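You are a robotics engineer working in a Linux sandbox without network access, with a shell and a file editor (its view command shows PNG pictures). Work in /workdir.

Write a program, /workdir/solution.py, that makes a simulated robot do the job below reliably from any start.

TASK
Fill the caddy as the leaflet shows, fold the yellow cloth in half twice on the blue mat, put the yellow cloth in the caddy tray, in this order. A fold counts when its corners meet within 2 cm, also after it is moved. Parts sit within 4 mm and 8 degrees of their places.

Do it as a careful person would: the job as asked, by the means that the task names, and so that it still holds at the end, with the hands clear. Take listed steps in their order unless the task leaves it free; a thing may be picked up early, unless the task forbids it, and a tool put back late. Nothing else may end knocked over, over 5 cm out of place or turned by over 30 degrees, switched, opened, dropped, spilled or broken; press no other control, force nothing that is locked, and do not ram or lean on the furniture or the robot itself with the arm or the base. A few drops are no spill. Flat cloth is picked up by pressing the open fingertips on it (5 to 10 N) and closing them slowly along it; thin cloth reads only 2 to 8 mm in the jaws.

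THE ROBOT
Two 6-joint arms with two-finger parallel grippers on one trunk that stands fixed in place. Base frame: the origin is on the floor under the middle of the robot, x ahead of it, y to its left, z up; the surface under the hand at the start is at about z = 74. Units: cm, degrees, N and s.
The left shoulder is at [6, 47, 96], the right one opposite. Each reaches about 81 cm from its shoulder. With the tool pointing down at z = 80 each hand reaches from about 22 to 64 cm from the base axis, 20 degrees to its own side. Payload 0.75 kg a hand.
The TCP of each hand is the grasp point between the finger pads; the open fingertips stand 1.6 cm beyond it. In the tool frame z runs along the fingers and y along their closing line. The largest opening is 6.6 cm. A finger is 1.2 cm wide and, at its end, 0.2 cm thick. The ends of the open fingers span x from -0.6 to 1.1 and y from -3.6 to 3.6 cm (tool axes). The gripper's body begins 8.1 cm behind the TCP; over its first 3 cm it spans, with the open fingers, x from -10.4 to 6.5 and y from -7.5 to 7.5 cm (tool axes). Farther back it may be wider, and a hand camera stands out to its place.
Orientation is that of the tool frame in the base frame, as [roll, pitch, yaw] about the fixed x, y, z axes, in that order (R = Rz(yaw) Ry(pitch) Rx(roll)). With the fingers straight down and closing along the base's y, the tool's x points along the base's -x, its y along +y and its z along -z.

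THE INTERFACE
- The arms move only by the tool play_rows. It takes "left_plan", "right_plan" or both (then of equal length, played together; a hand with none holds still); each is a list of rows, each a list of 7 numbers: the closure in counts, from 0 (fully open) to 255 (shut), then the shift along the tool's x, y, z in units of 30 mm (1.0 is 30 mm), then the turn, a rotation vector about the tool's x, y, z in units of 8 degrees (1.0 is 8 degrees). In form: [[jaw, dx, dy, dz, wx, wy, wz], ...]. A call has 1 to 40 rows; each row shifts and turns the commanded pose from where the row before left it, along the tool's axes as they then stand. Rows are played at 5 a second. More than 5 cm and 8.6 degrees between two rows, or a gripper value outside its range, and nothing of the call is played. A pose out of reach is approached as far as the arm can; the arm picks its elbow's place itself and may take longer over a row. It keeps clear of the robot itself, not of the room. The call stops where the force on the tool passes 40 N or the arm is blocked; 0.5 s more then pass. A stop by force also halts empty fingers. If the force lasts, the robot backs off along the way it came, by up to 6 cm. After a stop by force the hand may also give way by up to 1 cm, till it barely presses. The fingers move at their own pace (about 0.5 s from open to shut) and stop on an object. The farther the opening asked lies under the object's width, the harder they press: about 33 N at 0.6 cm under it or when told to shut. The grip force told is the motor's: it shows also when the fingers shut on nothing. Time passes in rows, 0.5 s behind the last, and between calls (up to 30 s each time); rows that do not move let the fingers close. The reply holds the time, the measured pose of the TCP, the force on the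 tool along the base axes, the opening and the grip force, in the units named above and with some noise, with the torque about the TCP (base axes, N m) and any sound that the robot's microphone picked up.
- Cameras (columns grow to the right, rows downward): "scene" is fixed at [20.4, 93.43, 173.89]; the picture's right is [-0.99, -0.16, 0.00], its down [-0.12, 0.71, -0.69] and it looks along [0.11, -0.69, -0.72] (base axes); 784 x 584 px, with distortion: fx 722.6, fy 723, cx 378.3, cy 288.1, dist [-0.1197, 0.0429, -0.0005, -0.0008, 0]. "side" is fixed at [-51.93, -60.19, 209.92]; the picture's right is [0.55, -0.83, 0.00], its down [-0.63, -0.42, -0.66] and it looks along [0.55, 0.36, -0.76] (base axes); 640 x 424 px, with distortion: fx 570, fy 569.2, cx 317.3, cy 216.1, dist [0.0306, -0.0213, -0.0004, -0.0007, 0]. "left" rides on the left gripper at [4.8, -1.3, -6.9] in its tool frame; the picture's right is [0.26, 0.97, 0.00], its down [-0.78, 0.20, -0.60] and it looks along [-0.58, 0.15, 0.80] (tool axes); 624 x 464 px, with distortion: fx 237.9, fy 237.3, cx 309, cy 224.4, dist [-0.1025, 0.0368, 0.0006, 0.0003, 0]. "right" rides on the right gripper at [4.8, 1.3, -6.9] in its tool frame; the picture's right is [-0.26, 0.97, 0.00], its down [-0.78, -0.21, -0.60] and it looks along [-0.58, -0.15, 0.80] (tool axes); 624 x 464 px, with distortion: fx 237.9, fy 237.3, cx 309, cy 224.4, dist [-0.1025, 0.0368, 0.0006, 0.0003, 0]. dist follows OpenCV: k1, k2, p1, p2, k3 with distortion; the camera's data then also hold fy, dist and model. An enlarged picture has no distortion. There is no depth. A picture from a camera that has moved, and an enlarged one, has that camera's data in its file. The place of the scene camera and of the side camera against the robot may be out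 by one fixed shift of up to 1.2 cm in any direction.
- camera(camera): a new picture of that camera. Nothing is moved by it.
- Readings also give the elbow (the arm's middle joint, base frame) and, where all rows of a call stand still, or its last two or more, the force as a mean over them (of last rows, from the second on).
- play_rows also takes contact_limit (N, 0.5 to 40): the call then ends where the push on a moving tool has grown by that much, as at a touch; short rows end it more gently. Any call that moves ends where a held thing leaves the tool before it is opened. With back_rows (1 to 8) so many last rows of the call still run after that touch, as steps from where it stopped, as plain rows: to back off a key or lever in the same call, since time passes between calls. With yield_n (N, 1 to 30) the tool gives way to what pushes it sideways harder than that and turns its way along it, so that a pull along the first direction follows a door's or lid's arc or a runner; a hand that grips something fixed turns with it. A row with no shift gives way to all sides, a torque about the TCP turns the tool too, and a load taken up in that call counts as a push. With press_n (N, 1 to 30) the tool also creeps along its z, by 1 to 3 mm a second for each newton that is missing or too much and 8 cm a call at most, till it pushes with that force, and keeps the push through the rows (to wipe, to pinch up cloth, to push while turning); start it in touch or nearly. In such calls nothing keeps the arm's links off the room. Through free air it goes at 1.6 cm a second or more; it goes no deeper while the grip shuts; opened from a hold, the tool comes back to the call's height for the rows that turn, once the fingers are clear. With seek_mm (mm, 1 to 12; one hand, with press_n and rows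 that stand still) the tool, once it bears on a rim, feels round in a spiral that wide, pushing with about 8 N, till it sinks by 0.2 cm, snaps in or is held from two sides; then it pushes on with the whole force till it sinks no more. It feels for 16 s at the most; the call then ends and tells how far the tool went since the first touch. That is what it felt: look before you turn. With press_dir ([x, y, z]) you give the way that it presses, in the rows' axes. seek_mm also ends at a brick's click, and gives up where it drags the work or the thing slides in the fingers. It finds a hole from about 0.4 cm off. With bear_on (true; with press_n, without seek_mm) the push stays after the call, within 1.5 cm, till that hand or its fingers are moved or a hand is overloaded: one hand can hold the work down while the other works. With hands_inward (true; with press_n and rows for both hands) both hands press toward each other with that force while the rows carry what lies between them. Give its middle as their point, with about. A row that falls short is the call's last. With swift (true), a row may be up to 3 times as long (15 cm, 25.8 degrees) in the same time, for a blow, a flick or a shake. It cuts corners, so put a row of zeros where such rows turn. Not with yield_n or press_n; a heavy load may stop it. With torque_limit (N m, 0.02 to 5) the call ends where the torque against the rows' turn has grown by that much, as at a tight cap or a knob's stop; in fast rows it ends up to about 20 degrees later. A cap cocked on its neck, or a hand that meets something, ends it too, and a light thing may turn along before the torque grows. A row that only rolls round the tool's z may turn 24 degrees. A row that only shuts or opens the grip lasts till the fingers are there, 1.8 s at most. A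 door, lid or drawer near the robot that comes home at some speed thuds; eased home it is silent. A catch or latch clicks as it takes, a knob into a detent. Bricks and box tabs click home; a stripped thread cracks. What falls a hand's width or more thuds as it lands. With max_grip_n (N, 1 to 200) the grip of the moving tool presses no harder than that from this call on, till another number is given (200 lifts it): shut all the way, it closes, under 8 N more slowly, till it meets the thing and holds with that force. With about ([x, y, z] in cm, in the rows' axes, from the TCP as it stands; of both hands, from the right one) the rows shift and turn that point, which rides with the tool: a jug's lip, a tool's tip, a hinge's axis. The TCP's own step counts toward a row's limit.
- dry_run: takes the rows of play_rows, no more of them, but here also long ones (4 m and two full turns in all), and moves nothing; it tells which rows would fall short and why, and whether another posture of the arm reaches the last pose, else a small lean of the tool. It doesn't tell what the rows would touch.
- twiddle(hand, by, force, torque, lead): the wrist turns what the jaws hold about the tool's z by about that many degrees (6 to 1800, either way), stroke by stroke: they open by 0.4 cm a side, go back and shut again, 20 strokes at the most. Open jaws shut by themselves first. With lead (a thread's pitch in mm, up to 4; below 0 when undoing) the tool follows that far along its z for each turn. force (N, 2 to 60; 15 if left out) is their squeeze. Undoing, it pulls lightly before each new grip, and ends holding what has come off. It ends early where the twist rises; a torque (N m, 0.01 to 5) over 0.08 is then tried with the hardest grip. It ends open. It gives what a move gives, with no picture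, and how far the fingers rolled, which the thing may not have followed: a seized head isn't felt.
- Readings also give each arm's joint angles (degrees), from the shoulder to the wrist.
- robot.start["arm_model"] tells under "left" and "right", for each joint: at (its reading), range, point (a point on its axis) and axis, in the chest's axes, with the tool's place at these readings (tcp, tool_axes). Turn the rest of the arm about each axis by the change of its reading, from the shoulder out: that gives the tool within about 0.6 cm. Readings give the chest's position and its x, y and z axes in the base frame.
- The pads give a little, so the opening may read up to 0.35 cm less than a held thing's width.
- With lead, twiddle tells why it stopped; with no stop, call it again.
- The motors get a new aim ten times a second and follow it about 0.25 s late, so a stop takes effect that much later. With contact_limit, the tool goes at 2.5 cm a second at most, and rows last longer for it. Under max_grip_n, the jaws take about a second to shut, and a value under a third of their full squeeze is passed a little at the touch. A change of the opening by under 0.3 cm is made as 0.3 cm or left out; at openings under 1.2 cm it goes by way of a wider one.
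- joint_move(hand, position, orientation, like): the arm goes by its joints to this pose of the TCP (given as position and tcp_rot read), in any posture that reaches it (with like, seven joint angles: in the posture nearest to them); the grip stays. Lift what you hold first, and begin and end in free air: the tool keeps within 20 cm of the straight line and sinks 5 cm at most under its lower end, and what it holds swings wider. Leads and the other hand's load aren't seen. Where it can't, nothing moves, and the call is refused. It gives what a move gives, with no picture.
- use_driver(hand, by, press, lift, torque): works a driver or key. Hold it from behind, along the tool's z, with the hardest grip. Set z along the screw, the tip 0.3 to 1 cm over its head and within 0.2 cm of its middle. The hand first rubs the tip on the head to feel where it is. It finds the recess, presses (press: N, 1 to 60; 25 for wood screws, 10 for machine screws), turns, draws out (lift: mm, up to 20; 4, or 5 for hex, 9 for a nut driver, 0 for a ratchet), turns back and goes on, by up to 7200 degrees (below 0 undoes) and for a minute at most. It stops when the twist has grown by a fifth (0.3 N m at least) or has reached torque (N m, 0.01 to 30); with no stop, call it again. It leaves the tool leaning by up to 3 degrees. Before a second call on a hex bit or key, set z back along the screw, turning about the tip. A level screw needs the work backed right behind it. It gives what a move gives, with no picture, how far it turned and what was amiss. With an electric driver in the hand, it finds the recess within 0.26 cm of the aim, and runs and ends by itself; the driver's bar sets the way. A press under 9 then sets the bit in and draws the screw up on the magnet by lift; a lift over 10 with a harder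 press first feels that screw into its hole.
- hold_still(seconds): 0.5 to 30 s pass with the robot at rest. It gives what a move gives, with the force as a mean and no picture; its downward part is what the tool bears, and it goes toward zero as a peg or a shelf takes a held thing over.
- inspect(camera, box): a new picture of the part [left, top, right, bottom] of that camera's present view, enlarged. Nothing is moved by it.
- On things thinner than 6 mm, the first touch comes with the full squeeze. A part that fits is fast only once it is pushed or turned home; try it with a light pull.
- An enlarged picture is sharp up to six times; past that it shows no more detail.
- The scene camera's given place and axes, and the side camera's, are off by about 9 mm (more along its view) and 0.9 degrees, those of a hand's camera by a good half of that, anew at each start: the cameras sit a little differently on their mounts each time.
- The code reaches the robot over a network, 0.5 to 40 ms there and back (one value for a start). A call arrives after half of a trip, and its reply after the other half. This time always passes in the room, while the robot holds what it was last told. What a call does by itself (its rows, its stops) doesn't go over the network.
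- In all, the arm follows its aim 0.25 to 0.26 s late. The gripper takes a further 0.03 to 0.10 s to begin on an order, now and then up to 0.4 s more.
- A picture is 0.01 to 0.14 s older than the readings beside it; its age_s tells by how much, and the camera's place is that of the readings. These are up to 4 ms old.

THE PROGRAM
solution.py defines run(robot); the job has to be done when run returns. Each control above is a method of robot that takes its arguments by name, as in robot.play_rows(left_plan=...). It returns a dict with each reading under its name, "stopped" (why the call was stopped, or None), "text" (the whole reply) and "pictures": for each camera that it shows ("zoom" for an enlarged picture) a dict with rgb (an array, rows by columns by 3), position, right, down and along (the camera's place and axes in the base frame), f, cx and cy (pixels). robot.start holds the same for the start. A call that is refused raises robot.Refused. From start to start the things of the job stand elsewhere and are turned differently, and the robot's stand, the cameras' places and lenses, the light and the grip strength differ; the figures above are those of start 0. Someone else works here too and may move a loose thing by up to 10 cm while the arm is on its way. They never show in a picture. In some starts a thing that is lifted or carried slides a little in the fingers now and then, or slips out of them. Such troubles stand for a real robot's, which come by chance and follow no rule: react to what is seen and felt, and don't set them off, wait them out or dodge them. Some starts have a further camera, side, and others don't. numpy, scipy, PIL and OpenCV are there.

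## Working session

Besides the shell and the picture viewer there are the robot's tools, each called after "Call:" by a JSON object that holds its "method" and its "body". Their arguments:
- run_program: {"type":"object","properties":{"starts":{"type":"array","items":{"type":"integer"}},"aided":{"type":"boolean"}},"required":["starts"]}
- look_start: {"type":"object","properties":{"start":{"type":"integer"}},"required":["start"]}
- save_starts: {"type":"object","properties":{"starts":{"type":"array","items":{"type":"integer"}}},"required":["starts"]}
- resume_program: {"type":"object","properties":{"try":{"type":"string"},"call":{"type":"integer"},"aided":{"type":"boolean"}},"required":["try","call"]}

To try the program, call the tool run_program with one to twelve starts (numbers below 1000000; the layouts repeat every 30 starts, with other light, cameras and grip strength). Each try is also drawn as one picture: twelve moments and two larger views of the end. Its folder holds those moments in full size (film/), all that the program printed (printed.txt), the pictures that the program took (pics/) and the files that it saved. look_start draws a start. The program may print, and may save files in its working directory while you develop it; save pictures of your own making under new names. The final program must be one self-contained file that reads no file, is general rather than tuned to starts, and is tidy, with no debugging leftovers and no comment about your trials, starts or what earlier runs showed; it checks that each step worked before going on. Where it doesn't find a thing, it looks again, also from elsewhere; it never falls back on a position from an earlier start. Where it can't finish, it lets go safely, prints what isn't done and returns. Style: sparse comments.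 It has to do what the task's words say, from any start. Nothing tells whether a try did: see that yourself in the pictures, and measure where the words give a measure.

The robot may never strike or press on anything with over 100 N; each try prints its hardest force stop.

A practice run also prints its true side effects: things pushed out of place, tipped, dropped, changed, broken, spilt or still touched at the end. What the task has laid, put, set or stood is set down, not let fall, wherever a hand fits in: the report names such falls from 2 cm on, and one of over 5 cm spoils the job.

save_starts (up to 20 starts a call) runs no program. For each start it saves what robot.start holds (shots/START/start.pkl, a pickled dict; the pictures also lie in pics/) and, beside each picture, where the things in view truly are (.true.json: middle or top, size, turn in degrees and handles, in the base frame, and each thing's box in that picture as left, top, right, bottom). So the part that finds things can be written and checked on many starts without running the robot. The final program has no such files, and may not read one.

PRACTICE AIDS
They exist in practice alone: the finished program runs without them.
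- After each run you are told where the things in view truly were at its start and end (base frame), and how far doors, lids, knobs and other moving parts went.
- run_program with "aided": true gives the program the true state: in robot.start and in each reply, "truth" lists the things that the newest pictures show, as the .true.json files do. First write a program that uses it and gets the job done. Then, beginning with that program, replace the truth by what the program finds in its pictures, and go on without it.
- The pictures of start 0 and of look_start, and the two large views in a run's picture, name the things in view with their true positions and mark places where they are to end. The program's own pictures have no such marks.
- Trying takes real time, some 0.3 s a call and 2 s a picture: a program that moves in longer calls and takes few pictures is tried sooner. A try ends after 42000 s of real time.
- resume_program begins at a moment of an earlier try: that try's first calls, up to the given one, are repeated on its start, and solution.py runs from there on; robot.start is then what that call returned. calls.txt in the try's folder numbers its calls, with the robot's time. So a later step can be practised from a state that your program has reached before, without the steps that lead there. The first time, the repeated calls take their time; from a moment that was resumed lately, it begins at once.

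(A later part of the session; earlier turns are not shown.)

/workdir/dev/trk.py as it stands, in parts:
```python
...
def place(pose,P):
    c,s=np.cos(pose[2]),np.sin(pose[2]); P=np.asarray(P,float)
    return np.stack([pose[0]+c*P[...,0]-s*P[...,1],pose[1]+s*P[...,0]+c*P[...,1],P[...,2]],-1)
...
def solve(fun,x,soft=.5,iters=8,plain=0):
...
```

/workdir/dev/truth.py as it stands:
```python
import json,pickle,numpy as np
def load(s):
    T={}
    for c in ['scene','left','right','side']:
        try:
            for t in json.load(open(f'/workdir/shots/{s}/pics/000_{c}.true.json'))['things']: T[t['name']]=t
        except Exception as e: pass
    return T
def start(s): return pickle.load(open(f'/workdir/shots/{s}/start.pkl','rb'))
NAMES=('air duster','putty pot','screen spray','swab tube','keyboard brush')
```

View /workdir/view/a.png

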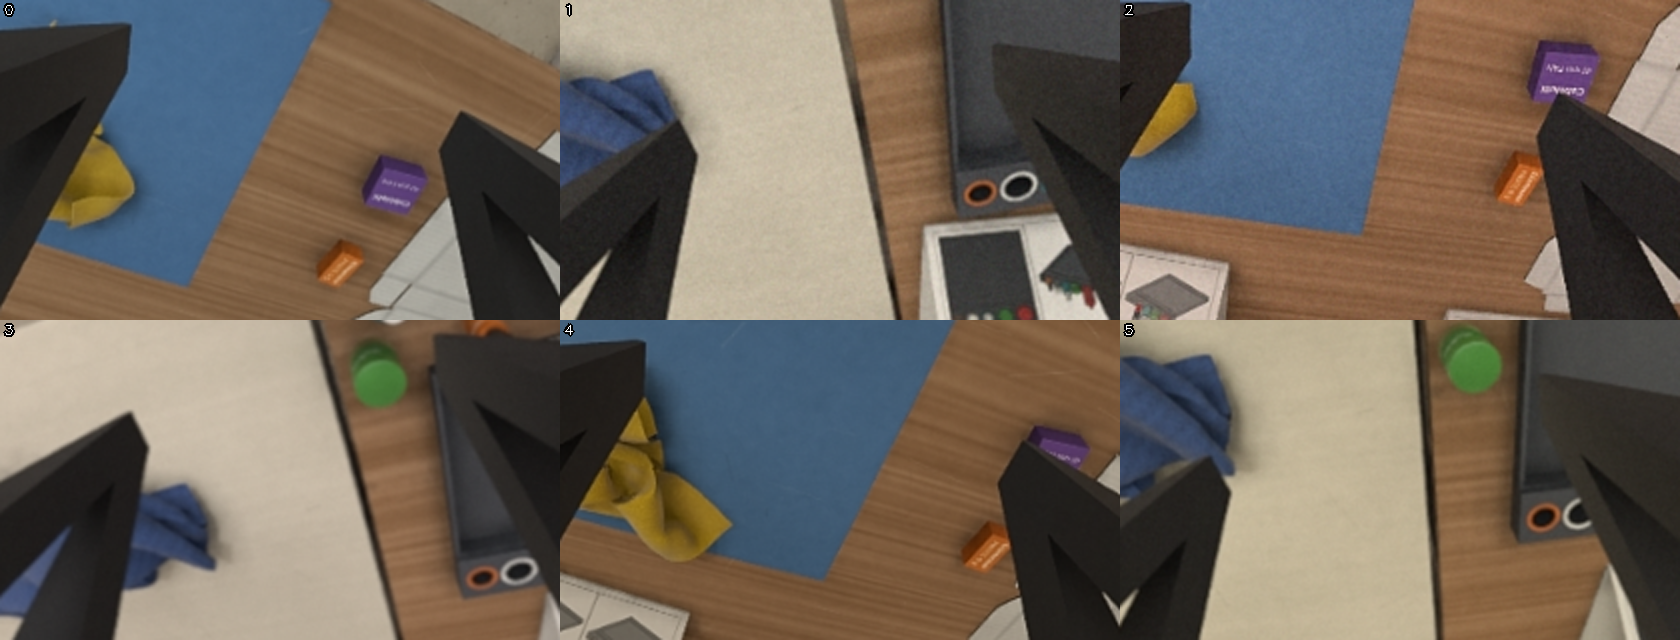

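```bash
mkdir -p /workdir/src && cd /workdir && cat > src/p1_core.py <<'E'
"""Fill the caddy, fold the yellow cloth twice on the mat and lay it in the caddy's tray.

Lengths are in cm and angles in degrees. A tool pose is [x, y, z, lean_x, lean_y, spin]:
the fingers point down, are spun about the vertical and then lean toward (lean_x, lean_y).
"""
from collections import namedtuple

import cv2
import numpy as np
from scipy import ndimage
from scipy.spatial.transform import Rotation

TABLE = 74.0
MAT_TOP = TABLE + 0.15
MAT_SIZE = np.array([40.0, 37.0])
RIM = TABLE + 3.0
FLOOR = TABLE + 0.4
WELL_ROW = 10.4

Item = namedtuple("Item", "name colour width height well")
ITEMS = (
    Item("air duster", "red", 4.4, 11.8, -8.6),
    Item("putty pot", "green", 3.8, 5.6, -3.2),
    Item("screen spray", "teal", 3.2, 10.6, 1.6),
    Item("swab tube", "white", 2.7, 8.1, 5.9),
    Item("keyboard brush", "orange", 2.2, 7.7, 9.7),
)


class Trouble(Exception):
    """A step did not work."""


# ---------------------------------------------------------------- geometry

def norm(v):
    return np.linalg.norm(v, axis=-1)


def unit(v):
    return np.asarray(v) / np.maximum(norm(v), 1e-9)[..., None]


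def heading(angle):
    return np.stack([np.cos(np.radians(angle)), np.sin(np.radians(angle))], -1)


def bearing(v):
    return np.degrees(np.arctan2(v[..., 1], v[..., 0]))


def left_of(v):
    return np.stack([-v[..., 1], v[..., 0]], -1)


def wrap(angle, period=360):
    return (angle + period / 2) % period - period / 2


def at_height(xy, z):
    xy = np.asarray(xy, float)[..., :2]
    return np.concatenate([xy, np.broadcast_to(np.asarray(z)[..., None], xy[..., :1].shape)], -1)


def placed(place, points):
    """Points of a thing that stands at place = [x, y, yaw], in the base frame."""
    points = np.array(points, float)
    ex = heading(place[2])
    points[..., :2] = place[:2] + points[..., :1] * ex + points[..., 1:2] * left_of(ex)
    return points


def rot(vector):
    return Rotation.from_rotvec(np.radians(vector)).as_matrix()


def frame(position, axes):
    out = np.zeros(np.shape(axes)[:-2] + (4, 4))
    out[..., :3, :3], out[..., :3, 3], out[..., 3, 3] = axes, position, 1
    return out


def pose(xy, z, spin, lean=(0, 0)):
    return np.array([xy[0], xy[1], z, lean[0], lean[1], spin], float)


def shifted(tool, xy=(0, 0), z=0):
    return tool + [xy[0], xy[1], z, 0, 0, 0]


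def pose_frame(tool):
    return frame(tool[:3], rot([tool[4], -tool[3], 0]) @ rot([0, 0, tool[5]]) @ np.diag([-1, 1, -1]))


def frame_pose(matrix):
    along = matrix[:3, 2]
    lean = unit(along[:2]) * np.degrees(np.arctan2(norm(along[:2]), -along[2]))
    spin = bearing(-rot([-lean[1], lean[0], 0]) @ matrix[:3, 0])
    return np.r_[matrix[:3, 3], lean, spin]


def robust_fit(misfit, start, mean, spread, noise, rounds=6):
    """Gauss-Newton with a Gaussian prior and Cauchy weights. Gives the fit and its covariance."""
    x = np.array(start, float)
    prior = 1 / np.asarray(spread, float) ** 2
    for _ in range(rounds):
        r = misfit(x)
        slope = np.stack([(misfit(x + 1e-3 * e) - r) / 1e-3 for e in np.eye(len(x))], 1)
        step = np.zeros(len(x))
        for _ in range(4):
            left = r + slope @ step
            scale = 2 * max(noise, np.median(np.abs(left)))
            weight = 1 / (1 + (left / scale) ** 2) / noise ** 2
            normal = slope.T @ (weight[:, None] * slope) + np.diag(prior)
            step = -np.linalg.solve(normal, slope.T @ (weight * r) + prior * (x - mean))
        x += step
        if np.abs(slope @ step).max() < 0.1 * noise:
            break
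    return x, np.linalg.inv(normal)


# ---------------------------------------------------------------- arms

class Arm:
    """One arm. Its poses are true ones: the readings corrected by the fitted errors."""

    UPPER, CRANK, FORE, HAND = 30.585, 11.227, 30.0, 19.98
    OPEN = 6.6
    FRICTION = np.array([0.1, 0.8, 0.35, 0.15, 0.15, 0.1])
    # joint zeros, shift and tilt of the base, shift and turn of the camera
    ERROR_SPREAD = np.array([1, 1, 1, 3, 3, 3, .5, .5, .15, .3, .3, .6, .6, .6, .4, .4, .4])

    def __init__(self, robot, name):
        self.robot, self.name = robot, name
        self.side = 1 if name == "left" else -1
        self.shoulder = np.array([6.0, 47.0 * self.side, 96.0])
        self.error = np.zeros(len(self.ERROR_SPREAD))
        self.lead = np.zeros(6)
        self.note(robot.start)
        self.opening = self.OPEN if self.grip < 5 else 0.0

    def note(self, reply):
        def read(key):
            return np.array(reply[f"{self.name}_{key}"], float)
        self.joints = np.delete(read("joint angles"), 2)
        self.joints[[0, 3, 5]] *= -self.side
        self.reading = frame(read("position"),
                             Rotation.from_euler("xyz", read("tcp_rot"), degrees=True).as_matrix())
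        self.gap, self.grip, self.force = read("finger_gap"), read("grasp_force"), read("force")

    def chain(self, joints):
        waist, upper, elbow, twist, pitch, roll = np.moveaxis(np.radians(joints), -1, 0)
        bent, fore = upper + np.radians(self.CRANK), upper + elbow
        out = self.UPPER * np.sin(bent) + self.FORE * np.sin(fore)
        up = self.UPPER * np.cos(bent) + self.FORE * np.cos(fore)
        axes = (Rotation.from_euler("ZY", np.stack([waist, fore], -1))
                * Rotation.from_euler("ZYZ", np.stack([twist, pitch, roll], -1))).as_matrix()
        wrist = self.shoulder + np.stack([out * np.cos(waist), out * np.sin(waist), up], -1)
        return frame(wrist + self.HAND * axes[..., 2], axes)

    def base(self, error):
        tilt = rot([error[9], error[10], 0])
        return frame(self.shoulder + error[6:9] - tilt @ self.shoulder, tilt)

    def corrected(self, joints, reading, error):
        return (self.base(error) @ self.chain(joints + error[:6])
                @ np.linalg.inv(self.chain(joints)) @ reading)

    def camera(self, joints, reading, error):
        return self.corrected(joints, reading, error) @ frame(error[11:14], rot(error[14:]))

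    @property
    def tool(self):
        return self.corrected(self.joints, self.reading, self.error)

    @property
    def pose(self):
        return self.unwound(frame_pose(self.tool))

    def outward(self, point):
        return unit(np.asarray(point)[..., :2] - self.shoulder[:2])

    def unwound(self, tool):
        ahead = bearing(self.outward(tool))
        return np.r_[tool[:5], ahead + wrap(tool[5] - ahead)]

    def stretch(self, tool):
        """How far the wrist is from the shoulder in this pose."""
        target = np.linalg.inv(self.base(self.error)) @ pose_frame(tool)
        return norm(target[:3, 3] - self.HAND * target[:3, 2] - self.shoulder)

    def joints_for(self, tool):
        target = np.linalg.inv(self.base(self.error)) @ pose_frame(tool)
        wrist = target[:3, 3] - self.HAND * target[:3, 2] - self.shoulder
        a, b, c = self.UPPER, self.FORE, min(norm(wrist), self.UPPER + self.FORE - 0.02)
        waist = bearing(wrist)
        upper = np.degrees(np.arctan2(norm(wrist[:2]), wrist[2])
                           - np.arccos((a * a + c * c - b * b) / (2 * a * c))) - self.CRANK
        elbow = np.degrees(np.arccos((c * c - a * a - b * b) / (2 * a * b))) + self.CRANK
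        hand = rot([0, -upper - elbow, 0]) @ rot([0, 0, -waist]) @ target[:3, :3]
        twist = wrap(bearing(hand[:, 2]), 180)
        hand = rot([0, 0, -twist]) @ hand
        pitch, roll = np.degrees(np.arctan2([hand[0, 2], hand[1, 0]], [hand[2, 2], hand[1, 1]]))
        return np.array([waist, upper, elbow, twist, pitch, roll]) - self.error[:6]

    def reaches(self, tool, stretch=59.0):
        joints = self.joints_for(tool)
        return (22 < self.stretch(tool) < stretch and 12 < joints[4] < 120
                and abs(joints[3]) < 80 and abs(joints[5]) < 165)

    def line(self, *stops, step=4.0, turn=7.0):
        """Evenly spaced poses from the present one through the stops."""
        path = [self.pose]
        for stop in stops:
            way = self.unwound(stop) - path[-1]
            count = int(max(norm(way[:3]) / step, norm(way[3:]) / turn)) + 1
            path += list(np.linspace(path[-1], path[-1] + way, count + 1)[1:])
        return path[1:]

    def aims(self, path):
        """Joint aims for a path, each running ahead by what the joint's friction holds back."""
        joints = [self.joints_for(tool) for tool in [self.pose, *path]]
        aims = [joints[0] + self.lead]
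        for before, after in zip(joints, joints[1:]):
            self.lead = np.clip(self.lead + 6 * (after - before), -self.FRICTION, self.FRICTION)
            aims.append(after + self.lead)
        return np.array(aims)

    def row(self, step=(0, 0, 0, 0, 0, 0)):
        return [float(np.clip(255 * (1 - self.opening / self.OPEN), 0, 255)), *map(float, step)]

    def play(self, rows, **options):
        reply = self.robot.play_rows(**{f"{self.name}_plan": rows}, **options)
        self.note(reply)
        return reply

    def move(self, *stops, step=4.0, turn=7.0, **options):
        return follow({self: self.line(*stops, step=step, turn=turn)}, **options)

    def settle(self, tool, within=0.12, tries=8, point=(0, 0, 0), height=None):
        """Correct until the given point of the tool is where this pose would have it."""
        for _ in range(tries):
            off = ((self.tool - pose_frame(tool)) @ [*point, 1])[:3]
            if norm(off[:2]) < within and abs(off[2]) < (height or 2 * within):
                return True
            self.move(tool)
        return False

    def jaws(self, opening, rows=1, wait=2, **options):
        plan = []
        for self.opening in np.linspace(self.opening, opening, rows + 1)[1:]:
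            plan.append(self.row())
        return self.play(plan + [self.row()] * wait, **options)


def steps_between(frames):
    local = np.linalg.inv(frames[:-1]) @ frames[1:]
    turns = Rotation.from_matrix(local[:, :3, :3]).as_rotvec(degrees=True)
    return np.c_[local[:, :3, 3] / 3, turns / 8]


def follow(paths, wait=0, **options):
    """Move one or both arms along paths of equal length. Gives why it stopped, or None."""
    aims = {arm: arm.aims(path) for arm, path in paths.items()}
    steps = np.array([steps_between(arm.chain(aim)) for arm, aim in aims.items()])
    parts = np.maximum(norm(steps[..., :3]) / 1.6, norm(steps[..., 3:]) / 1.0).max(0).astype(int) + 1
    plans = {}
    for arm, aim in aims.items():
        fine = [aim[:1]] + [np.linspace(a, b, n + 1)[1:] for a, b, n in zip(aim, aim[1:], parts)]
        rows = [arm.row(step) for step in steps_between(arm.chain(np.concatenate(fine)))]
        plans[f"{arm.name}_plan"] = rows + [arm.row()] * wait
    for first in range(0, parts.sum() + wait, 40):
        reply = arm.robot.play_rows(**{k: rows[first:first + 40] for k, rows in plans.items()}, **options)
        for arm in paths:
            arm.note(reply)
        if reply["stopped"]:
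            return reply["stopped"]
    return None

E
cat > src/p2_view.py <<'E'

# ---------------------------------------------------------------- pictures

def sample(image, pixels):
    flat = np.asarray(pixels, np.float32).reshape(-1, 2)
    padded = np.resize(flat, (len(flat) // 1024 + 1, 1024, 2))
    values = cv2.remap(np.asarray(image, np.float32), padded, None, cv2.INTER_LINEAR)
    values = values.reshape((-1,) + image.shape[2:])[:len(flat)]
    return values.reshape(np.shape(pixels)[:-1] + image.shape[2:])


def disc(radius):
    y, x = np.mgrid[-int(radius):int(radius) + 1, -int(radius):int(radius) + 1]
    return (np.hypot(x, y) <= radius).astype(np.uint8)


def grid(centre, half, cell):
    ticks = np.arange(-round(half / cell), round(half / cell) + 1) * cell
    return np.stack(np.meshgrid(centre[0] + ticks, centre[1] + ticks), -1)


class View:
    """A picture from a hand's camera."""

    def __init__(self, arm, picture):
        self.arm, self.joints = arm, arm.joints
        axes = Rotation.from_matrix(np.transpose([picture[k] for k in ("right", "down", "along")]))
        self.reading = frame(picture["position"], axes.as_matrix())
        self.mount = np.linalg.inv(arm.reading) @ self.reading
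        self.focal = np.array([picture["f"], picture.get("fy", picture["f"])])
        self.centre = np.array([picture["cx"], picture["cy"]])
        self.dist = np.array(picture.get("dist", np.zeros(5)), float)
        self.rgb = cv2.GaussianBlur(np.asarray(picture["rgb"], np.float32), (0, 0), 0.7)
        self.size = np.array(self.rgb.shape[1::-1])

    @property
    def frame(self):
        return self.arm.camera(self.joints, self.reading, self.arm.error)

    def project(self, points, camera=None):
        camera = self.frame if camera is None else camera
        local = (points - camera[:3, 3]) @ camera[:3, :3]
        x, y = np.moveaxis(np.clip(local[..., :2] / np.maximum(local[..., 2:], 0.01), -4, 4), -1, 0)
        k1, k2, p1, p2 = self.dist[:4]
        r = x * x + y * y
        gain = 1 + k1 * r + k2 * r * r + 2 * (p1 * y + p2 * x)
        return np.stack([x * gain + p2 * r, y * gain + p1 * r], -1) * self.focal + self.centre

    def rays(self, pixels):
        """Undistorted directions in the camera's axes, with z = 1."""
        seen = (np.asarray(pixels, float) - self.centre) / self.focal
        rays = at_height(seen, 1.0)
        for _ in range(12):
            rays[..., :2] += 0.8 * (seen - (self.project(rays, np.eye(4)) - self.centre) / self.focal)
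        return rays

    def on_level(self, pixels, z):
        camera = self.frame
        rays = self.rays(pixels) @ camera[:3, :3].T
        return (camera[:3, 3] + rays * (z - camera[2, 3]) / rays[..., 2:])[..., :2]

    def shows(self, pixels, margin=2):
        return ((pixels >= margin) & (pixels <= self.size - 1 - margin)).all(-1)

    def mask(self, colour):
        r, g, b = np.moveaxis(np.log(self.rgb + 8), -1, 0)
        red, blue, light = r - g, b - g, self.rgb.max(-1)
        return {
            "blue": lambda: (blue - red > 0.4) & (red < -0.15) & (blue > 0.12),
            "wood": lambda: (red > 0.12) & (red < 0.6) & (blue < -0.1) & (red + blue > -0.35),
            "yellow": lambda: (red > -0.05) & (red < 0.55) & (red + blue < -0.5),
            "dark": lambda: (np.abs(red) < 0.25) & (np.abs(blue) < 0.3) & (light < 110),
        }[colour]()

    def tint(self, colour):
        return self.rgb @ np.float32({
            "red": (1, -0.5, -0.5), "green": (-0.6, 1.3, -0.7), "teal": (-1, 0.5, 0.5),
            "white": (0.2, 0.2, 0.2), "orange": (0.8, 0, -0.8)}[colour])


def look(arm):
    reply = arm.robot.camera(camera=arm.name)
    arm.note(reply)
    return View(arm, reply["pictures"][arm.name])


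def facing(point, distance, spin, lean=(0, 0)):
    """The pose from which the hand's camera sees the point clear of the fingers."""
    tool = pose(point, point[2], spin, lean)
    tool[:3] -= pose_frame(tool)[:3, :3] @ [4.8 - 0.2 * distance, 0, distance - 6.9]
    return tool

E
python3 - <<'E'
import sys; sys.path.insert(0,'dev')
import truth as TR
exec(open('src/p1_core.py').read()+open('src/p2_view.py').read())
np.set_printoptions(precision=3,suppress=True,linewidth=200)
class Rb: pass
for s in (0,1,2):
    rb=Rb(); rb.start=TR.start(s)
    for n in ('left','right'):
        a=Arm(rb,n); v=View(a,rb.start['pictures'][n])
        print(n,(a.chain(a.joints)-a.reading)[:3,3],a.joints_for(a.pose)-a.joints,a.pose,v.mount[:3,3],v.mount[:3,2],v.focal,v.size,v.dist[:2])
print(v.project(v.rays(np.array([[0,0],[623,463.],[300,10]])),np.eye(4)))
E
```

```text
left [-0.048 -0.014  0.064] [ 0.028 -0.047  0.198  0.078 -0.194 -0.052] [ 28.27    6.76  107.94   -0.3     0.7    -0.002] [ 4.817 -1.284 -7.041] [-0.576  0.152  0.803] [237.9 237.3] [624 464] [-0.102  0.037]
right [ 0.019 -0.003 -0.007] [ 0.051  0.007 -0.023 -0.06   0.062  0.047] [ 36.33  -20.8   105.22   -0.601  -0.599  -0.097] [ 4.725  1.32  -6.885] [-0.577 -0.153  0.803] [237.9 237.3] [624 464] [-0.102  0.037]
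left [-0.004 -0.009  0.021] [-0.025 -0.008  0.054  0.085 -0.044 -0.027] [34.65   7.29  98.    -0.4    0.7   -0.002] [ 4.819 -1.244 -7.022] [-0.576  0.155  0.803] [237.9 237.3] [624 464] [-0.102  0.037]
right [-0.037  0.023  0.002] [-0.05  -0.017  0.025 -0.002 -0.107  0.027] [ 42.49  -32.11   97.77   -0.5    -0.101   0.1  ] [ 4.738  1.306 -6.881] [-0.576 -0.152  0.803] [237.9 237.3] [624 464] [-0.102  0.037]
left [-0.05   0.019  0.034] [ 0.005  0.121 -0.141  0.074  0.023  0.016] [ 35.05    5.41  101.33   -0.399   0.701  -0.102] [ 4.837 -1.253 -7.002] [-0.576  0.152  0.803] [237.9 237.3] [624 464] [-0.102  0.037]
right [0.013 0.026 0.003] [ 0.002 -0.022  0.034 -0.043  0.027  0.102] [ 37.71  -25.06  103.41   -0.501  -0.399  -0.098] [ 4.752  1.294 -6.828] [-0.575 -0.154  0.803] [237.9 237.3] [624 464] [-0.102  0.037]
[[  0.   0.]
 [623. 463.]
 [300.  10.]]
```

```bash
cd /workdir && cat > src/p3_survey.py <<'E'

# ---------------------------------------------------------------- mat, caddy and calibration

Marks = namedtuple("Marks", "view thing points rays normals")


def find_mat(views):
    """Rough place of the mat: the rectangle of its size that is blue inside and wood around."""
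    votes, best = [(v, 1.0 * v.mask("blue") - v.mask("wood")) for v in views], (500, None)
    for yaw in range(-180, 0, 3):
        spots = placed(np.array([50, 0, yaw]), grid((0, 0), 75, 1.0))
        vote = np.clip(sum(sample(m, v.project(at_height(spots, TABLE))) for v, m in votes), -1, 1)
        inner, outer = (cv2.boxFilter(vote, -1, tuple(int(s) + band for s in MAT_SIZE), normalize=False)
                        for band in (0, 6))
        score = 2 * inner - outer
        if score.max() > best[0]:
            best = score.max(), np.r_[spots.reshape(-1, 2)[score.argmax()], yaw]
    return best[1]


def edge_normals(view, points, along, outward):
    pixels = view.project(points)
    normals = unit(left_of(view.project(points + 0.01 * along) - pixels))
    return pixels, normals * np.sign((normals * (view.project(points + 0.01 * outward) - pixels)).sum(1))[:, None]


def mat_marks(view, mat, span):
    """Points of the mat's edge, sought within span pixels of where they are expected."""
    corners = at_height(MAT_SIZE / 2 * [[-1, -1], [1, -1], [1, 1], [-1, 1]], MAT_TOP)
    points = np.concatenate([np.linspace(a, b, 42)[1:-1] for a, b in zip(corners, np.roll(corners, -1, 0))])
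    along = heading(mat[2] + np.repeat([0, 90, 180, 270], 40))
    pixels, normals = edge_normals(view, placed(mat, points), at_height(along, 0), at_height(-left_of(along), 0))
    steps = np.arange(-span - 5, span + 5.1, 0.5)
    lines = pixels[:, None] + steps[:, None] * normals[:, None]
    blue, wood = (np.roll(ndimage.uniform_filter1d(sample(view.mask(colour), lines), 5), shift, 1)
                  for colour, shift in (("blue", 7), ("wood", -7)))
    between = (blue * wood > 0.9) & (np.abs(steps) <= span)
    rise = np.maximum(np.gradient(sample(view.tint("orange"), lines), axis=1), 1e-3)
    peak = steps[(rise * between).argmax(1)]
    offset = np.average(steps + 0 * rise, 1, rise ** 2 * (np.abs(steps - peak[:, None]) <= 2.5))
    found = between.any(1)
    return Marks(view, "mat", points[found], view.rays(pixels + offset[:, None] * normals)[found], normals[found])


def ring(item, count=16):
    return at_height([item.well, WELL_ROW] + (item.width / 2 + 0.3) * heading(np.arange(count) * 360 / count), RIM)


def find_caddy(view):
    """Rough place of the caddy from the row of coloured rims round its wells, or None."""
    cell = 0.2
    spots = grid(view.on_level(view.size * [0.5, 0.25], RIM), 36, cell)
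    pixels, answers = view.project(at_height(spots, RIM)), []
    for item in ITEMS:
        tint = sample(view.tint(item.colour), pixels)
        offsets = np.round((ring(item)[:, :2] - [item.well, WELL_ROW]) / cell).astype(int)
        around = np.sort([np.roll(tint, -o[::-1], (0, 1)) for o in offsets], 0)[3]
        answer = np.clip((around - cv2.dilate(tint, disc(item.width / 4 / cell)) - 4) / 20, 0, 1)
        answers.append(cv2.GaussianBlur(cv2.dilate(answer, disc(3)), (0, 0), 1.5))
    best = 2.3, None
    for yaw in np.arange(-180, 0, 1.5):
        offsets = placed(np.array([0, 0, yaw]), [[item.well, 0] for item in ITEMS]) / cell
        score = sum(np.roll(a, -np.round(o[::-1]).astype(int), (0, 1)) for a, o in zip(answers, offsets))
        if score.max() > best[0]:
            best = score.max(), np.r_[spots.reshape(-1, 2)[score.argmax()] - WELL_ROW * heading(yaw + 90), yaw]
    return best[1]


def rim_marks(view, caddy, span, items=ITEMS):
    """Middles of the rims that show whole, sought within span pixels of where they are expected."""
    points, found = [], []
    shifts = grid((0, 0), span, span / 24).reshape(-1, 1, 2)
    for item in items:
        outline = view.project(placed(caddy, ring(item, 24)))
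        if not view.shows(outline).all() or np.linalg.eigvalsh(np.cov(outline.T))[0] < 6:
            continue
        tint = view.tint(item.colour)
        hole = sample(tint, 0.4 * outline + 0.6 * outline.mean(0) + shifts).mean(1, keepdims=True)
        contrast = sample(tint, outline + shifts) - hole
        score = np.sqrt(np.maximum(contrast, 0)).mean(1)
        best = contrast[score.argmax()]
        if best.min() > max(6, 0.3 * np.median(best)):
            shift = np.average(shifts[:, 0], 0, np.maximum(score - 0.9 * score.max(), 0))
            if np.abs(shift).max() < 0.85 * span:
                points.append([item.well, WELL_ROW, RIM])
                found.append(view.project(placed(caddy, points[-1])) + shift)
    points, found = np.reshape(points, (-1, 3)), np.reshape(found, (-1, 2))
    return Marks(view, "caddy", points.repeat(2, 0), view.rays(found).repeat(2, 0),
                 np.tile(2.5 * np.eye(2), (len(points), 1)))


def mark_misfit(points, cameras, rays, normals):
    """Distance of the marks from where they were seen, in units of about a pixel."""
    local = np.einsum("ni,nij->nj", points - cameras[:, :3, 3], cameras[:, :3, :3])
    return 240 * ((local[:, :2] / local[:, 2:] - rays[:, :2]) * normals).sum(1)


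class Survey:
    """Fits the places of mat and caddy together with the errors of both arms and their cameras."""

    # distance, spin, lean outward, lean sideways
    STANCES = ((42, 0, 0, 0), (34, 65, -5, 0), (28, 60, 25, 25), (28, -25, 15, 30), (40, 0, 50, 0),
               (28, 25, 15, -30), (28, -60, 25, -25), (34, -65, -5, 0), (26, 0, -15, 0), (26, 0, 30, 0))

    def __init__(self, arms):
        self.arms, self.views, self.marks = arms, [], []
        self.mat = self.caddy = None

    def tour(self, arm, sights):
        for index, (distance, spin, out, aside) in enumerate(self.STANCES):
            sight = sights()[index % len(sights())]
            ahead = arm.outward(sight)
            stance = facing(at_height(sight, TABLE), distance, bearing(ahead) + spin,
                            out * ahead + aside * left_of(ahead))
            stance[2] = max(stance[2], CLEAR)
            arm.move(within_reach(arm, stance), wait=1)
            self.add(look(arm))

    def add(self, view):
        self.views.append(view)
        self.marks.append(mat_marks(view, self.mat, 35))
        self.fit()
        if self.caddy is None:
            self.caddy = find_caddy(view)
        if self.caddy is not None:
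            self.marks.append(rim_marks(view, self.caddy, 14))
            self.fit()

    def refine(self):
        self.marks = [mat_marks(view, self.mat, 4) for view in self.views]
        if self.caddy is not None:
            self.marks += [rim_marks(view, self.caddy, 5) for view in self.views]
        return self.fit()

    def fit(self):
        groups = []
        for number, arm in enumerate(self.arms):
            for thing in ("mat", "caddy"):
                marks = [m for m in self.marks if m.view.arm is arm and m.thing == thing and len(m.points)]
                if marks:
                    groups.append((number, thing, np.array([m.view.joints for m in marks]),
                                   np.array([m.view.reading for m in marks]),
                                   np.repeat(range(len(marks)), [len(m.points) for m in marks]),
                                   *(np.concatenate(part) for part in list(zip(*marks))[2:])))
        if not groups:
            return np.inf

        def misfit(x):
            places, errors = {"mat": x[:3], "caddy": x[3:6]}, x[6:].reshape(2, -1)
            return np.concatenate([
                mark_misfit(placed(places[thing], points),
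                            self.arms[number].camera(joints, readings, errors[number])[index], rays, normals)
                for number, thing, joints, readings, index, points, rays, normals in groups])

        places = np.r_[self.mat, np.zeros(3) if self.caddy is None else self.caddy]
        errors = np.concatenate([arm.error for arm in self.arms])
        x, self.cov = robust_fit(misfit, np.r_[places, errors], np.r_[places, 0 * errors],
                          np.r_[[10] * 6, Arm.ERROR_SPREAD, Arm.ERROR_SPREAD], 0.4)
        self.mat, self.caddy = x[:3], None if self.caddy is None else x[3:6]
        for arm, error in zip(self.arms, x[6:].reshape(2, -1)):
            arm.error = error
        return np.median(np.abs(misfit(x)))


CLEAR = TABLE + 19


def within_reach(arm, tool):
    """The pose, drawn toward the shoulder or pushed from it as far as the arm needs."""
    options = (shifted(tool, way * size * arm.outward(tool)) for size in range(60) for way in (-1, 1))
    return next((option for option in options if arm.reaches(option, 57)), tool)


def park(arm):
    rest = pose((32, 42 * arm.side), 106, 0)
    arm.move(np.r_[arm.pose[:2], max(arm.pose[2], CLEAR + 4), arm.pose[3:]], rest)


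def survey_table(robot, left, right):
    survey = Survey((left, right))
    views = [View(arm, robot.start["pictures"][arm.name]) for arm in (left, right)]
    park(right)
    for y in (22, 42, 2):
        left.move(pose((36, y), 112, 0), wait=1)
        views.append(look(left))
        survey.mat = find_mat(views)
        if survey.mat is not None:
            break
    else:
        raise Trouble("the blue mat was not found")
    survey.add(views[-1])

    def near_mat(*spots):
        return list(placed(np.r_[survey.mat[:2], wrap(survey.mat[2], 90)], spots))

    def wells():
        return [] if survey.caddy is None else [placed(survey.caddy, [0, WELL_ROW])]

    survey.tour(left, lambda: near_mat((0, -12), (-12, 12), (-12, -14), (10, -18), (10, 12)))
    park(left)
    survey.tour(right, lambda: near_mat((0, -26), (-14, -24)) + wells())
    survey.refine()
    if survey.refine() > 1 or survey.caddy is None:
        raise Trouble("the mat and the caddy could not be measured")
    return survey

E
cat > dev/hook.py <<'E'

import pickle, time
np.set_printoptions(precision=2, suppress=True, linewidth=200)
LOG = dict(views=[], ev=[]); T0 = time.time(); TRUTH = {}; NCALL = [0]; NOW = [0]
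def note_(*a):
    with open('log.txt', 'a') as f: print('[%d %.0f]' % (NCALL[0], NOW[0]), *a, file=f)
def dump(): pickle.dump(LOG, open('log.pkl', 'wb'))
class Spy:
    def __init__(s, robot):
        s.r = robot; s.start = robot.start; s.Refused = robot.Refused; s.take(robot.start)
        LOG['start'] = {k: v for k, v in robot.start.items() if k != 'pictures'}
    def take(s, r):
        NOW[0] = r.get('time', NOW[0]) or 0
        for t in r.get('truth') or []: TRUTH[t['name']] = dict(t, at=NCALL[0])
    def __getattr__(s, k):
        def f(**kw):
            r = getattr(s.r, k)(**kw); NCALL[0] += 1; s.take(r)
            if r.get('stopped'): note_('STOP', k, r['stopped'])
            for name, pic in (r.get('pictures') or {}).items():
                LOG['views'].append(dict(call=NCALL[0], cam=kw.get('camera'), pic={a: b for a, b in pic.items() if a != 'rgb'},
                    reply={a: b for a, b in r.items() if a not in ('pictures', 'text')}))
            return r
        return f
E
cat > dev/x1.py <<'E'
def run(robot):
    robot = Spy(robot); L, R = Arm(robot, 'left'), Arm(robot, 'right')
    try:
        s = survey_table(robot, L, R)
        LOG['state'] = dict(L=L.error, R=R.error, mat=s.mat, caddy=s.caddy)
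        print('fit %.2f' % s.refine(), s.mat - [*TRUTH['blue mat']['top'][:2], TRUTH['blue mat']['yaw']], s.caddy - [*TRUTH['caddy']['centre'][:2], TRUTH['caddy']['yaw']], 't', NOW[0], round(time.time() - T0))
        w = placed(s.caddy, [0, 0]); o = R.outward(w)
        for d, z, t in ((0, 95, 30), (0, 90, 30), (.5, 90, 30), (0, 90.5, 30), (5, 95, 50), (5, 90, 50), (4.7, 90, 50)):
            tool = pose(w + d * o + .5 * d * left_of(o), z, bearing(o), t * o); e = []
            for _ in range(5):
                R.move(tool); e.append((R.pose - tool)[:3].round(2))
            note_(d, z, t, *e, (R.pose - tool)[3:])
    finally: dump()
E
cat > dev/mk.sh <<'E'
#!/bin/sh
# dev/mk.sh experiment.py : solution.py = sources (without the final run) + hook + experiment
cd /workdir; cat $(ls src/p*.py | grep -v p9_) dev/hook.py "$@" > solution.py; python3 -m py_compile solution.py
E
chmod +x dev/mk.sh; dev/mk.sh dev/x1.py
python3 - <<'E'
import sys,time; sys.path.insert(0,'dev')
import truth as TR
from solution import *
class Rb: pass
for s in range(0,30,3):
    rb=Rb(); rb.start=TR.start(s); T=TR.load(s); t=time.time()
    A=[Arm(rb,n) for n in ('left','right')]; V=[View(a,rb.start['pictures'][a.name]) for a in A]
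    m=find_mat(V); t1=time.time(); c=find_caddy(V[1]); t2=time.time()
    print(s,m-[*T['blue mat']['top'][:2],T['blue mat']['yaw']] if m is not None else None, c-[*T['caddy']['centre'][:2],T['caddy']['yaw']] if c is not None else None,'%.1f %.1f'%(t1-t,t2-t1))
S=Survey(A); S.mat=m; S.add(V[0]); S.add(V[1]); print(S.refine(),S.mat,S.caddy)
E
```

```text
0 [-0.96 -1.23  1.  ] [-0.92 -0.96  8.5 ] 0.3 0.1
3 [-3.09 -0.94  0.  ] None 0.2 0.1
6 [ 0.13  0.67 -2.  ] [-1.42  2.42  1.  ] 0.4 0.1
9 [-2.55  0.91  2.  ] None 0.2 0.1
12 [0.43 2.5  2.  ] [  -7.75   33.4  -101.5 ] 0.2 0.1
15 [-0.07  0.05  1.  ] [ 3.59  1.36 -9.5 ] 0.2 0.1
18 [-2.78 -2.23  4.  ] [ 0.1   2.43 -3.5 ] 0.2 0.1
21 [ 1.6  0.  -3. ] [ 1.78 -0.92  1.5 ] 0.2 0.1
24 [ 0.17 -2.15 -4.  ] [ 1.   -0.04  3.5 ] 0.2 0.1
27 [-1.96 -0.95  4.  ] None 0.2 0.1
0.05267565370452004 [ 40.41  25.7  -82.17] [ 50.23  -8.34 -82.02]
```

```bash
cd /workdir && python3 - <<'E'
p='src/p3_survey.py'; s=open(p).read()
s=s.replace("""- WELL_ROW * heading(yaw + 90), yaw]
    return best[1]
""","""- WELL_ROW * heading(yaw + 90), yaw]
    if best[1] is None or len(rim_marks(view, best[1], 12).points) < 2 * 4:
        return None
    return best[1]
""")
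open(p,'w').write(s)
E
dev/mk.sh dev/x1.py
```

```text
(no output)
```

Call:
{"method": "run_program", "body": {"starts": [0,4,12,20,28,29], "aided": true}}

```text
start 0: the program crashed; ended at 4 s after 3 calls; force stops 0; side effects: none; picture: runs/008_start0/film.png
truly, at the start (base frame, cm): air duster middle [32.5, -5.3, 79.9], turned -26.0 degrees; putty pot middle [27.5, -19.3, 76.8], turned 145.0 degrees; screen spray middle [33.4, -12.1, 79.3], turned 169.0 degrees; swab tube middle [28.5, -10.8, 78.0], turned -97.0 degrees; keyboard brush middle [26.7, -27.7, 77.8], turned -112.0 degrees; yellow cloth middle [53.8, 16.8, 76.0], its own corners [[41.8, 19.5, 75.6], [45.9, 15.8, 74.3], [55.4, 5.0, 74.3], [58.7, 21.7, 77.6]], 29% lying open; blue mat top [50.5, 17.5, 74.2], turned -100.0 degrees; caddy tray top [46.5, -17.3, 74.4], turned -100.0 degrees; caddy middle [49.5, -17.8, 75.5], turned -100.0 degrees
truly, at the end (base frame, cm): air duster middle [32.5, -5.3, 79.9], turned -26.0 degrees; putty pot middle [27.5, -19.3, 76.8], turned 145.0 degrees; screen spray middle [33.4, -12.1, 79.3], turned 169.0 degrees; swab tube middle [28.5, -10.8, 78.0], turned -97.0 degrees; keyboard brush middle [26.7, -27.7, 77.8], turned -112.0 degrees; yellow cloth middle [53.8, 16.8, 76.0], its own corners [[41.8, 19.5, 75.6], [45.9, 15.8, 74.3], [55.4, 5.0, 74.3], [58.7, 21.7, 77.6]], 29% lying open; blue mat top [50.5, 17.5, 74.2], turned -100.0 degrees; caddy tray top [46.5, -17.3, 74.4], turned -100.0 degrees; caddy middle [49.5, -17.8, 75.5], turned -100.0 degrees
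Traceback (most recent call last):
  File "solution.py", line 606, in run
    s = survey_table(robot, L, R)
  File "solution.py", line 558, in survey_table
    views.append(look(left))
                 ~~~~^^^^^^
  File "solution.py", line 362, in look
    arm.note(reply)
    ~~~~~~~~^^^^^^^
  File "solution.py", line 145, in note
    self.joints = np.delete(read("joint angles"), 2)
                            ~~~~^^^^^^^^^^^^^^^^
  File "solution.py", line 144, in read
    return np.array(reply[f"{self.name}_{key}"], float)
                    ~~~~~^^^^^^^^^^^^^^^^^^^^^^
KeyError: 'left_joint angles'

start 4: the program crashed; ended at 5 s after 3 calls; force stops 0; side effects: none; picture: runs/008_start4/film.png
truly, at the start (base frame, cm): air duster middle [30.9, 6.4, 79.9], turned -169.0 degrees; putty pot middle [33.5, -8.3, 76.8], turned -43.0 degrees; screen spray middle [32.1, -14.6, 79.3], turned -85.0 degrees; swab tube middle [24.3, 12.5, 78.0], turned -15.0 degrees; keyboard brush middle [29.7, -1.9, 77.8], turned 179.0 degrees; yellow cloth middle [47.7, 37.2, 76.3], its own corners [[36.9, 38.8, 75.5], [40.6, 37.3, 74.3], [51.1, 27.3, 74.3], [47.4, 45.8, 75.0]], 25% lying open; blue mat top [40.6, 37.5, 74.2], turned -82.0 degrees; caddy tray top [47.7, 3.1, 74.4], turned -82.0 degrees; caddy middle [50.7, 3.6, 75.5], turned -82.0 degrees; leaflet middle [79.0, 13.8, 87.3], turned -75.0 degrees
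truly, at the end (base frame, cm): air duster middle [30.9, 6.4, 79.9], turned -169.0 degrees; putty pot middle [33.5, -8.3, 76.8], turned -43.0 degrees; screen spray middle [32.1, -14.6, 79.3], turned -85.0 degrees; swab tube middle [24.3, 12.5, 78.0], turned -15.0 degrees; keyboard brush middle [29.7, -1.9, 77.8], turned 179.0 degrees; yellow cloth middle [47.7, 37.2, 76.3], its own corners [[36.9, 38.8, 75.5], [40.6, 37.3, 74.3], [51.1, 27.3, 74.3], [47.4, 45.8, 75.0]], 25% lying open; blue mat top [40.6, 37.5, 74.2], turned -82.0 degrees; caddy tray top [47.7, 3.1, 74.4], turned -82.0 degrees; blue staff t-shirt middle [55.8, -57.0, 76.4], its own corners (two of the hem, then the upper outer ends) [[49.2, -35.0, 74.2], [59.7, -50.9, 74.1], [65.8, -70.4, 74.1], [60.1, -40.5, 74.8]], the middle of its top edge [67.0, -69.2, 74.2], 25% lying open; caddy middle [50.7, 3.6, 75.5], turned -82.0 degrees
Traceback (most recent call last):
  File "solution.py", line 606, in run
    s = survey_table(robot, L, R)
  File "solution.py", line 558, in survey_table
    views.append(look(left))
                 ~~~~^^^^^^
  File "solution.py", line 362, in look
    arm.note(reply)
    ~~~~~~~~^^^^^^^
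  File "solution.py", line 145, in note
    self.joints = np.delete(read("joint angles"), 2)
                            ~~~~^^^^^^^^^^^^^^^^
  File "solution.py", line 144, in read
    return np.array(reply[f"{self.name}_{key}"], float)
                    ~~~~~^^^^^^^^^^^^^^^^^^^^^^
KeyError: 'left_joint angles'

start 12: the program crashed; ended at 4 s after 3 calls; force stops 0; side effects: none; picture: runs/008_start12/film.png
truly, at the start (base frame, cm): air duster middle [40.7, -8.3, 79.9], turned -96.0 degrees; putty pot middle [39.6, -19.7, 76.8], turned -145.0 degrees; screen spray middle [46.5, -19.8, 79.3], turned -94.0 degrees; swab tube middle [37.3, -2.0, 78.0], turned -70.0 degrees; keyboard brush middle [49.3, -29.1, 77.8], turned 115.0 degrees; yellow cloth middle [55.2, 19.9, 76.4], its own corners [[45.2, 19.6, 75.2], [50.9, 16.1, 74.3], [63.8, 16.0, 74.4], [54.2, 28.5, 74.3]], 22% lying open; blue mat top [48.9, 23.2, 74.2], turned -77.0 degrees; caddy tray top [58.9, -10.4, 74.4], turned -77.0 degrees; caddy middle [61.8, -9.8, 75.5], turned -77.0 degrees
truly, at the end (base frame, cm): air duster middle [40.7, -8.3, 79.9], turned -96.0 degrees; putty pot middle [39.6, -19.7, 76.8], turned -145.0 degrees; screen spray middle [46.5, -19.8, 79.3], turned -94.0 degrees; swab tube middle [37.3, -2.0, 78.0], turned -70.0 degrees; keyboard brush middle [49.3, -29.1, 77.8], turned 115.0 degrees; yellow cloth middle [55.2, 19.9, 76.4], its own corners [[45.2, 19.6, 75.2], [50.9, 16.1, 74.3], [63.8, 16.0, 74.4], [54.2, 28.5, 74.3]], 22% lying open; blue mat top [48.9, 23.2, 74.2], turned -77.0 degrees; caddy tray top [58.9, -10.4, 74.4], turned -77.0 degrees
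Traceback (most recent call last):
  File "solution.py", line 606, in run
    s = survey_table(robot, L, R)
  File "solution.py", line 558, in survey_table
    views.append(look(left))
                 ~~~~^^^^^^
  File "solution.py", line 362, in look
    arm.note(reply)
    ~~~~~~~~^^^^^^^
  File "solution.py", line 145, in note
    self.joints = np.delete(read("joint angles"), 2)
                            ~~~~^^^^^^^^^^^^^^^^
  File "solution.py", line 144, in read
    return np.array(reply[f"{self.name}_{key}"], float)
                    ~~~~~^^^^^^^^^^^^^^^^^^^^^^
KeyError: 'left_joint angles'

start 20: the program crashed; ended at 4 s after 3 calls; force stops 0; side effects: none; picture: runs/008_start20/film.png
truly, at the start (base frame, cm): air duster middle [35.7, -24.6, 79.9], turned -168.0 degrees; putty pot middle [32.3, -34.0, 76.8], turned 2.0 degrees; screen spray middle [33.6, -47.2, 79.3], turned -149.0 degrees; swab tube middle [34.5, -18.5, 78.0], turned 20.0 degrees; keyboard brush middle [31.8, -42.0, 77.8], turned -128.0 degrees; yellow cloth middle [49.1, 0.5, 76.3], its own corners [[39.1, -1.0, 74.9], [44.5, -3.0, 74.3], [57.3, -6.6, 74.3], [45.6, 6.9, 75.6]], 22% lying open; blue mat top [46.2, 3.7, 74.2], turned -86.0 degrees; caddy tray top [50.5, -31.1, 74.4], turned -86.0 degrees; caddy middle [53.5, -30.9, 75.5], turned -86.0 degrees; fan carton middle [38.5, 36.8, 75.2], turned -79.0 degrees
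truly, at the end (base frame, cm): air duster middle [35.7, -24.6, 79.9], turned -168.0 degrees; putty pot middle [32.3, -34.0, 76.8], turned 2.0 degrees; screen spray middle [33.6, -47.2, 79.3], turned -149.0 degrees; swab tube middle [34.5, -18.5, 78.0], turned 20.0 degrees; keyboard brush middle [31.8, -42.0, 77.8], turned -128.0 degrees; yellow cloth middle [49.1, 0.5, 76.3], its own corners [[39.1, -1.0, 74.9], [44.5, -3.0, 74.3], [57.3, -6.6, 74.3], [45.6, 6.9, 75.6]], 22% lying open; blue mat top [46.2, 3.7, 74.2], turned -86.0 degrees; caddy tray top [50.5, -31.1, 74.4], turned -86.0 degrees; fan carton middle [38.5, 36.8, 75.2], turned -79.0 degrees; caddy middle [53.5, -30.9, 75.5], turned -86.0 degrees; paste carton middle [50.4, 38.0, 75.1], turned -2.0 degrees; white spares box right front ear middle [33.3, 45.1, 74.1], turned to -0.0 degrees (shut 90.0, open 0.0); white spares box right side middle [43.0, 45.8, 74.1], turned to 0.0 degrees (shut 90.0, open 0.0)
truly, parts that move: white spares box right front ear turns from 90 (shut) to 0 (open) degrees: -0 at the start, -0 to -0 on the way, -0 at the end; white spares box right side turns from 90 (shut) to 0 (open) degrees: 0 at the start, 0 to 0 on the way, 0 at the end
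Traceback (most recent call last):
  File "solution.py", line 606, in run
    s = survey_table(robot, L, R)
  File "solution.py", line 558, in survey_table
    views.append(look(left))
                 ~~~~^^^^^^
  File "solution.py", line 362, in look
    arm.note(reply)
    ~~~~~~~~^^^^^^^
  File "solution.py", line 145, in note
    self.joints = np.delete(read("joint angles"), 2)
                            ~~~~^^^^^^^^^^^^^^^^
  File "solution.py", line 144, in read
    return np.array(reply[f"{self.name}_{key}"], float)
                    ~~~~~^^^^^^^^^^^^^^^^^^^^^^
KeyError: 'left_joint angles'

start 28: the program crashed; ended at 4 s after 3 calls; force stops 0; side effects: none; picture: runs/008_start28/film.png
truly, at the start (base frame, cm): air duster middle [40.6, 4.7, 79.9], turned 163.0 degrees; putty pot middle [31.5, -13.9, 76.8], turned 180.0 degrees; screen spray middle [37.8, -17.7, 79.3], turned 122.0 degrees; swab tube middle [35.3, 0.0, 78.0], turned -108.0 degrees; keyboard brush middle [40.1, -6.1, 77.8], turned -96.0 degrees; yellow cloth middle [61.1, 35.5, 76.1], its own corners [[50.3, 36.9, 75.3], [54.7, 33.1, 74.3], [67.8, 27.2, 74.3], [67.8, 46.5, 77.9]], 28% lying open; blue mat top [59.4, 29.1, 74.2], turned -101.0 degrees; caddy tray top [54.7, -5.7, 74.4], turned -101.0 degrees; caddy middle [57.6, -6.2, 75.5], turned -101.0 degrees
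truly, at the end (base frame, cm): air duster middle [40.6, 4.7, 79.9], turned 163.0 degrees; putty pot middle [31.5, -13.9, 76.8], turned 180.0 degrees; screen spray middle [37.8, -17.7, 79.3], turned 122.0 degrees; swab tube middle [35.3, 0.0, 78.0], turned -108.0 degrees; keyboard brush middle [40.1, -6.1, 77.8], turned -96.0 degrees; yellow cloth middle [61.1, 35.5, 76.1], its own corners [[50.3, 36.9, 75.3], [54.7, 33.1, 74.3], [67.8, 27.2, 74.3], [67.8, 46.5, 77.9]], 28% lying open; blue mat top [59.4, 29.1, 74.2], turned -101.0 degrees; caddy tray top [54.7, -5.7, 74.4], turned -101.0 degrees; blue staff t-shirt middle [42.4, -65.1, 76.4], its own corners (two of the hem, then the upper outer ends) [[43.5, -42.1, 74.2], [48.1, -60.6, 74.1], [47.4, -81.0, 74.1], [52.0, -51.0, 74.8]], the middle of its top edge [48.9, -80.3, 74.2], 25% lying open
Traceback (most recent call last):
  File "solution.py", line 606, in run
    s = survey_table(robot, L, R)
  File "solution.py", line 558, in survey_table
    views.append(look(left))
                 ~~~~^^^^^^
  File "solution.py", line 362, in look
    arm.note(reply)
    ~~~~~~~~^^^^^^^
  File "solution.py", line 145, in note
    self.joints = np.delete(read("joint angles"), 2)
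                            ~~~~^^^^^^^^^^^^^^^^
  File "solution.py", line 144, in read
    return np.array(reply[f"{self.name}_{key}"], float)
                    ~~~~~^^^^^^^^^^^^^^^^^^^^^^
KeyError: 'left_joint angles'

start 29: the program crashed; ended at 4 s after 3 calls; force stops 0; side effects: none; picture: runs/008_start29/film.png
truly, at the start (base frame, cm): air duster middle [28.9, -9.0, 79.9], turned -76.0 degrees; putty pot middle [31.5, -18.4, 76.8], turned 123.0 degrees; screen spray middle [34.2, -28.0, 79.3], turned -165.0 degrees; swab tube middle [24.1, -13.1, 78.0], turned -136.0 degrees; keyboard brush middle [42.9, -28.9, 77.8], turned -133.0 degrees; yellow cloth middle [41.2, 26.8, 76.4], its own corners [[31.8, 26.5, 74.4], [37.7, 25.1, 74.3], [49.1, 18.6, 74.3], [37.8, 37.9, 74.3]], 20% lying open; blue mat top [35.2, 23.2, 74.2], turned -77.0 degrees; caddy tray top [45.3, -10.4, 74.4], turned -77.0 degrees; caddy middle [48.2, -9.7, 75.5], turned -77.0 degrees; leaflet middle [73.4, 13.4, 87.3], turned -68.0 degrees
truly, at the end (base frame, cm): air duster middle [28.9, -9.0, 79.9], turned -76.0 degrees; putty pot middle [31.5, -18.4, 76.8], turned 123.0 degrees; screen spray middle [34.2, -28.0, 79.3], turned -165.0 degrees; swab tube middle [24.1, -13.1, 78.0], turned -136.0 degrees; keyboard brush middle [42.9, -28.9, 77.8], turned -133.0 degrees; yellow cloth middle [41.2, 26.8, 76.4], its own corners [[31.8, 26.5, 74.4], [37.7, 25.1, 74.3], [49.1, 18.6, 74.3], [37.8, 37.9, 74.3]], 20% lying open; blue mat top [35.2, 23.2, 74.2], turned -77.0 degrees; caddy tray top [45.3, -10.4, 74.4], turned -77.0 degrees
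Traceback (most recent call last):
  File "solution.py", line 606, in run
    s = survey_table(robot, L, R)
  File "solution.py", line 558, in survey_table
    views.append(look(left))
                 ~~~~^^^^^^
  File "solution.py", line 362, in look
    arm.note(reply)
    ~~~~~~~~^^^^^^^
  File "solution.py", line 145, in note
    self.joints = np.delete(read("joint angles"), 2)
                            ~~~~^^^^^^^^^^^^^^^^
  File "solution.py", line 144, in read
    return np.array(reply[f"{self.name}_{key}"], float)
                    ~~~~~^^^^^^^^^^^^^^^^^^^^^^
KeyError: 'left_joint angles'
```

```bash
cd /workdir && python3 - <<'E'
import pickle
print(list(pickle.load(open('runs/007_start0/log.pkl','rb'))['log'][0]['r']))
print(list(pickle.load(open('runs/008_start0/log.pkl','rb'))['views'][0]['reply']))
p='src/p2_view.py'; s=open(p).read()
s=s.replace("""    reply = arm.robot.camera(camera=arm.name)
    arm.note(reply)
    return View(arm, reply["pictures"][arm.name])
""","""    return View(arm, arm.robot.camera(camera=arm.name)["pictures"][arm.name])
""")
open(p,'w').write(s)
p='dev/hook.py'; s=open(p).read()
s=s.replace("reply={a: b for a, b in r.items() if a not in ('pictures', 'text')}))","reply=dict(LAST, truth=r.get('truth'))))")
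s=s.replace("    def take(s, r):\n","    def take(s, r):\n        LAST.update({a: b for a, b in r.items() if a.startswith(('left_', 'right_'))})\n").replace("TRUTH = {};","TRUTH = {}; LAST = {};")
open(p,'w').write(s)
E
dev/mk.sh dev/x1.py
```

```text
['stopped', 'time', 'left_position', 'left_tcp_rot', 'left_force', 'left_torque', 'left_finger_gap', 'left_grasp_force', 'left_joint angles', 'left_elbow', 'right_position', 'right_tcp_rot', 'right_force', 'right_torque', 'right_finger_gap', 'right_grasp_force', 'right_joint angles', 'right_elbow', "right joints allow a turn about the tool's z of", 'chest position', 'chest axes', 'truth']
['stopped', 'taken', 'truth']
```

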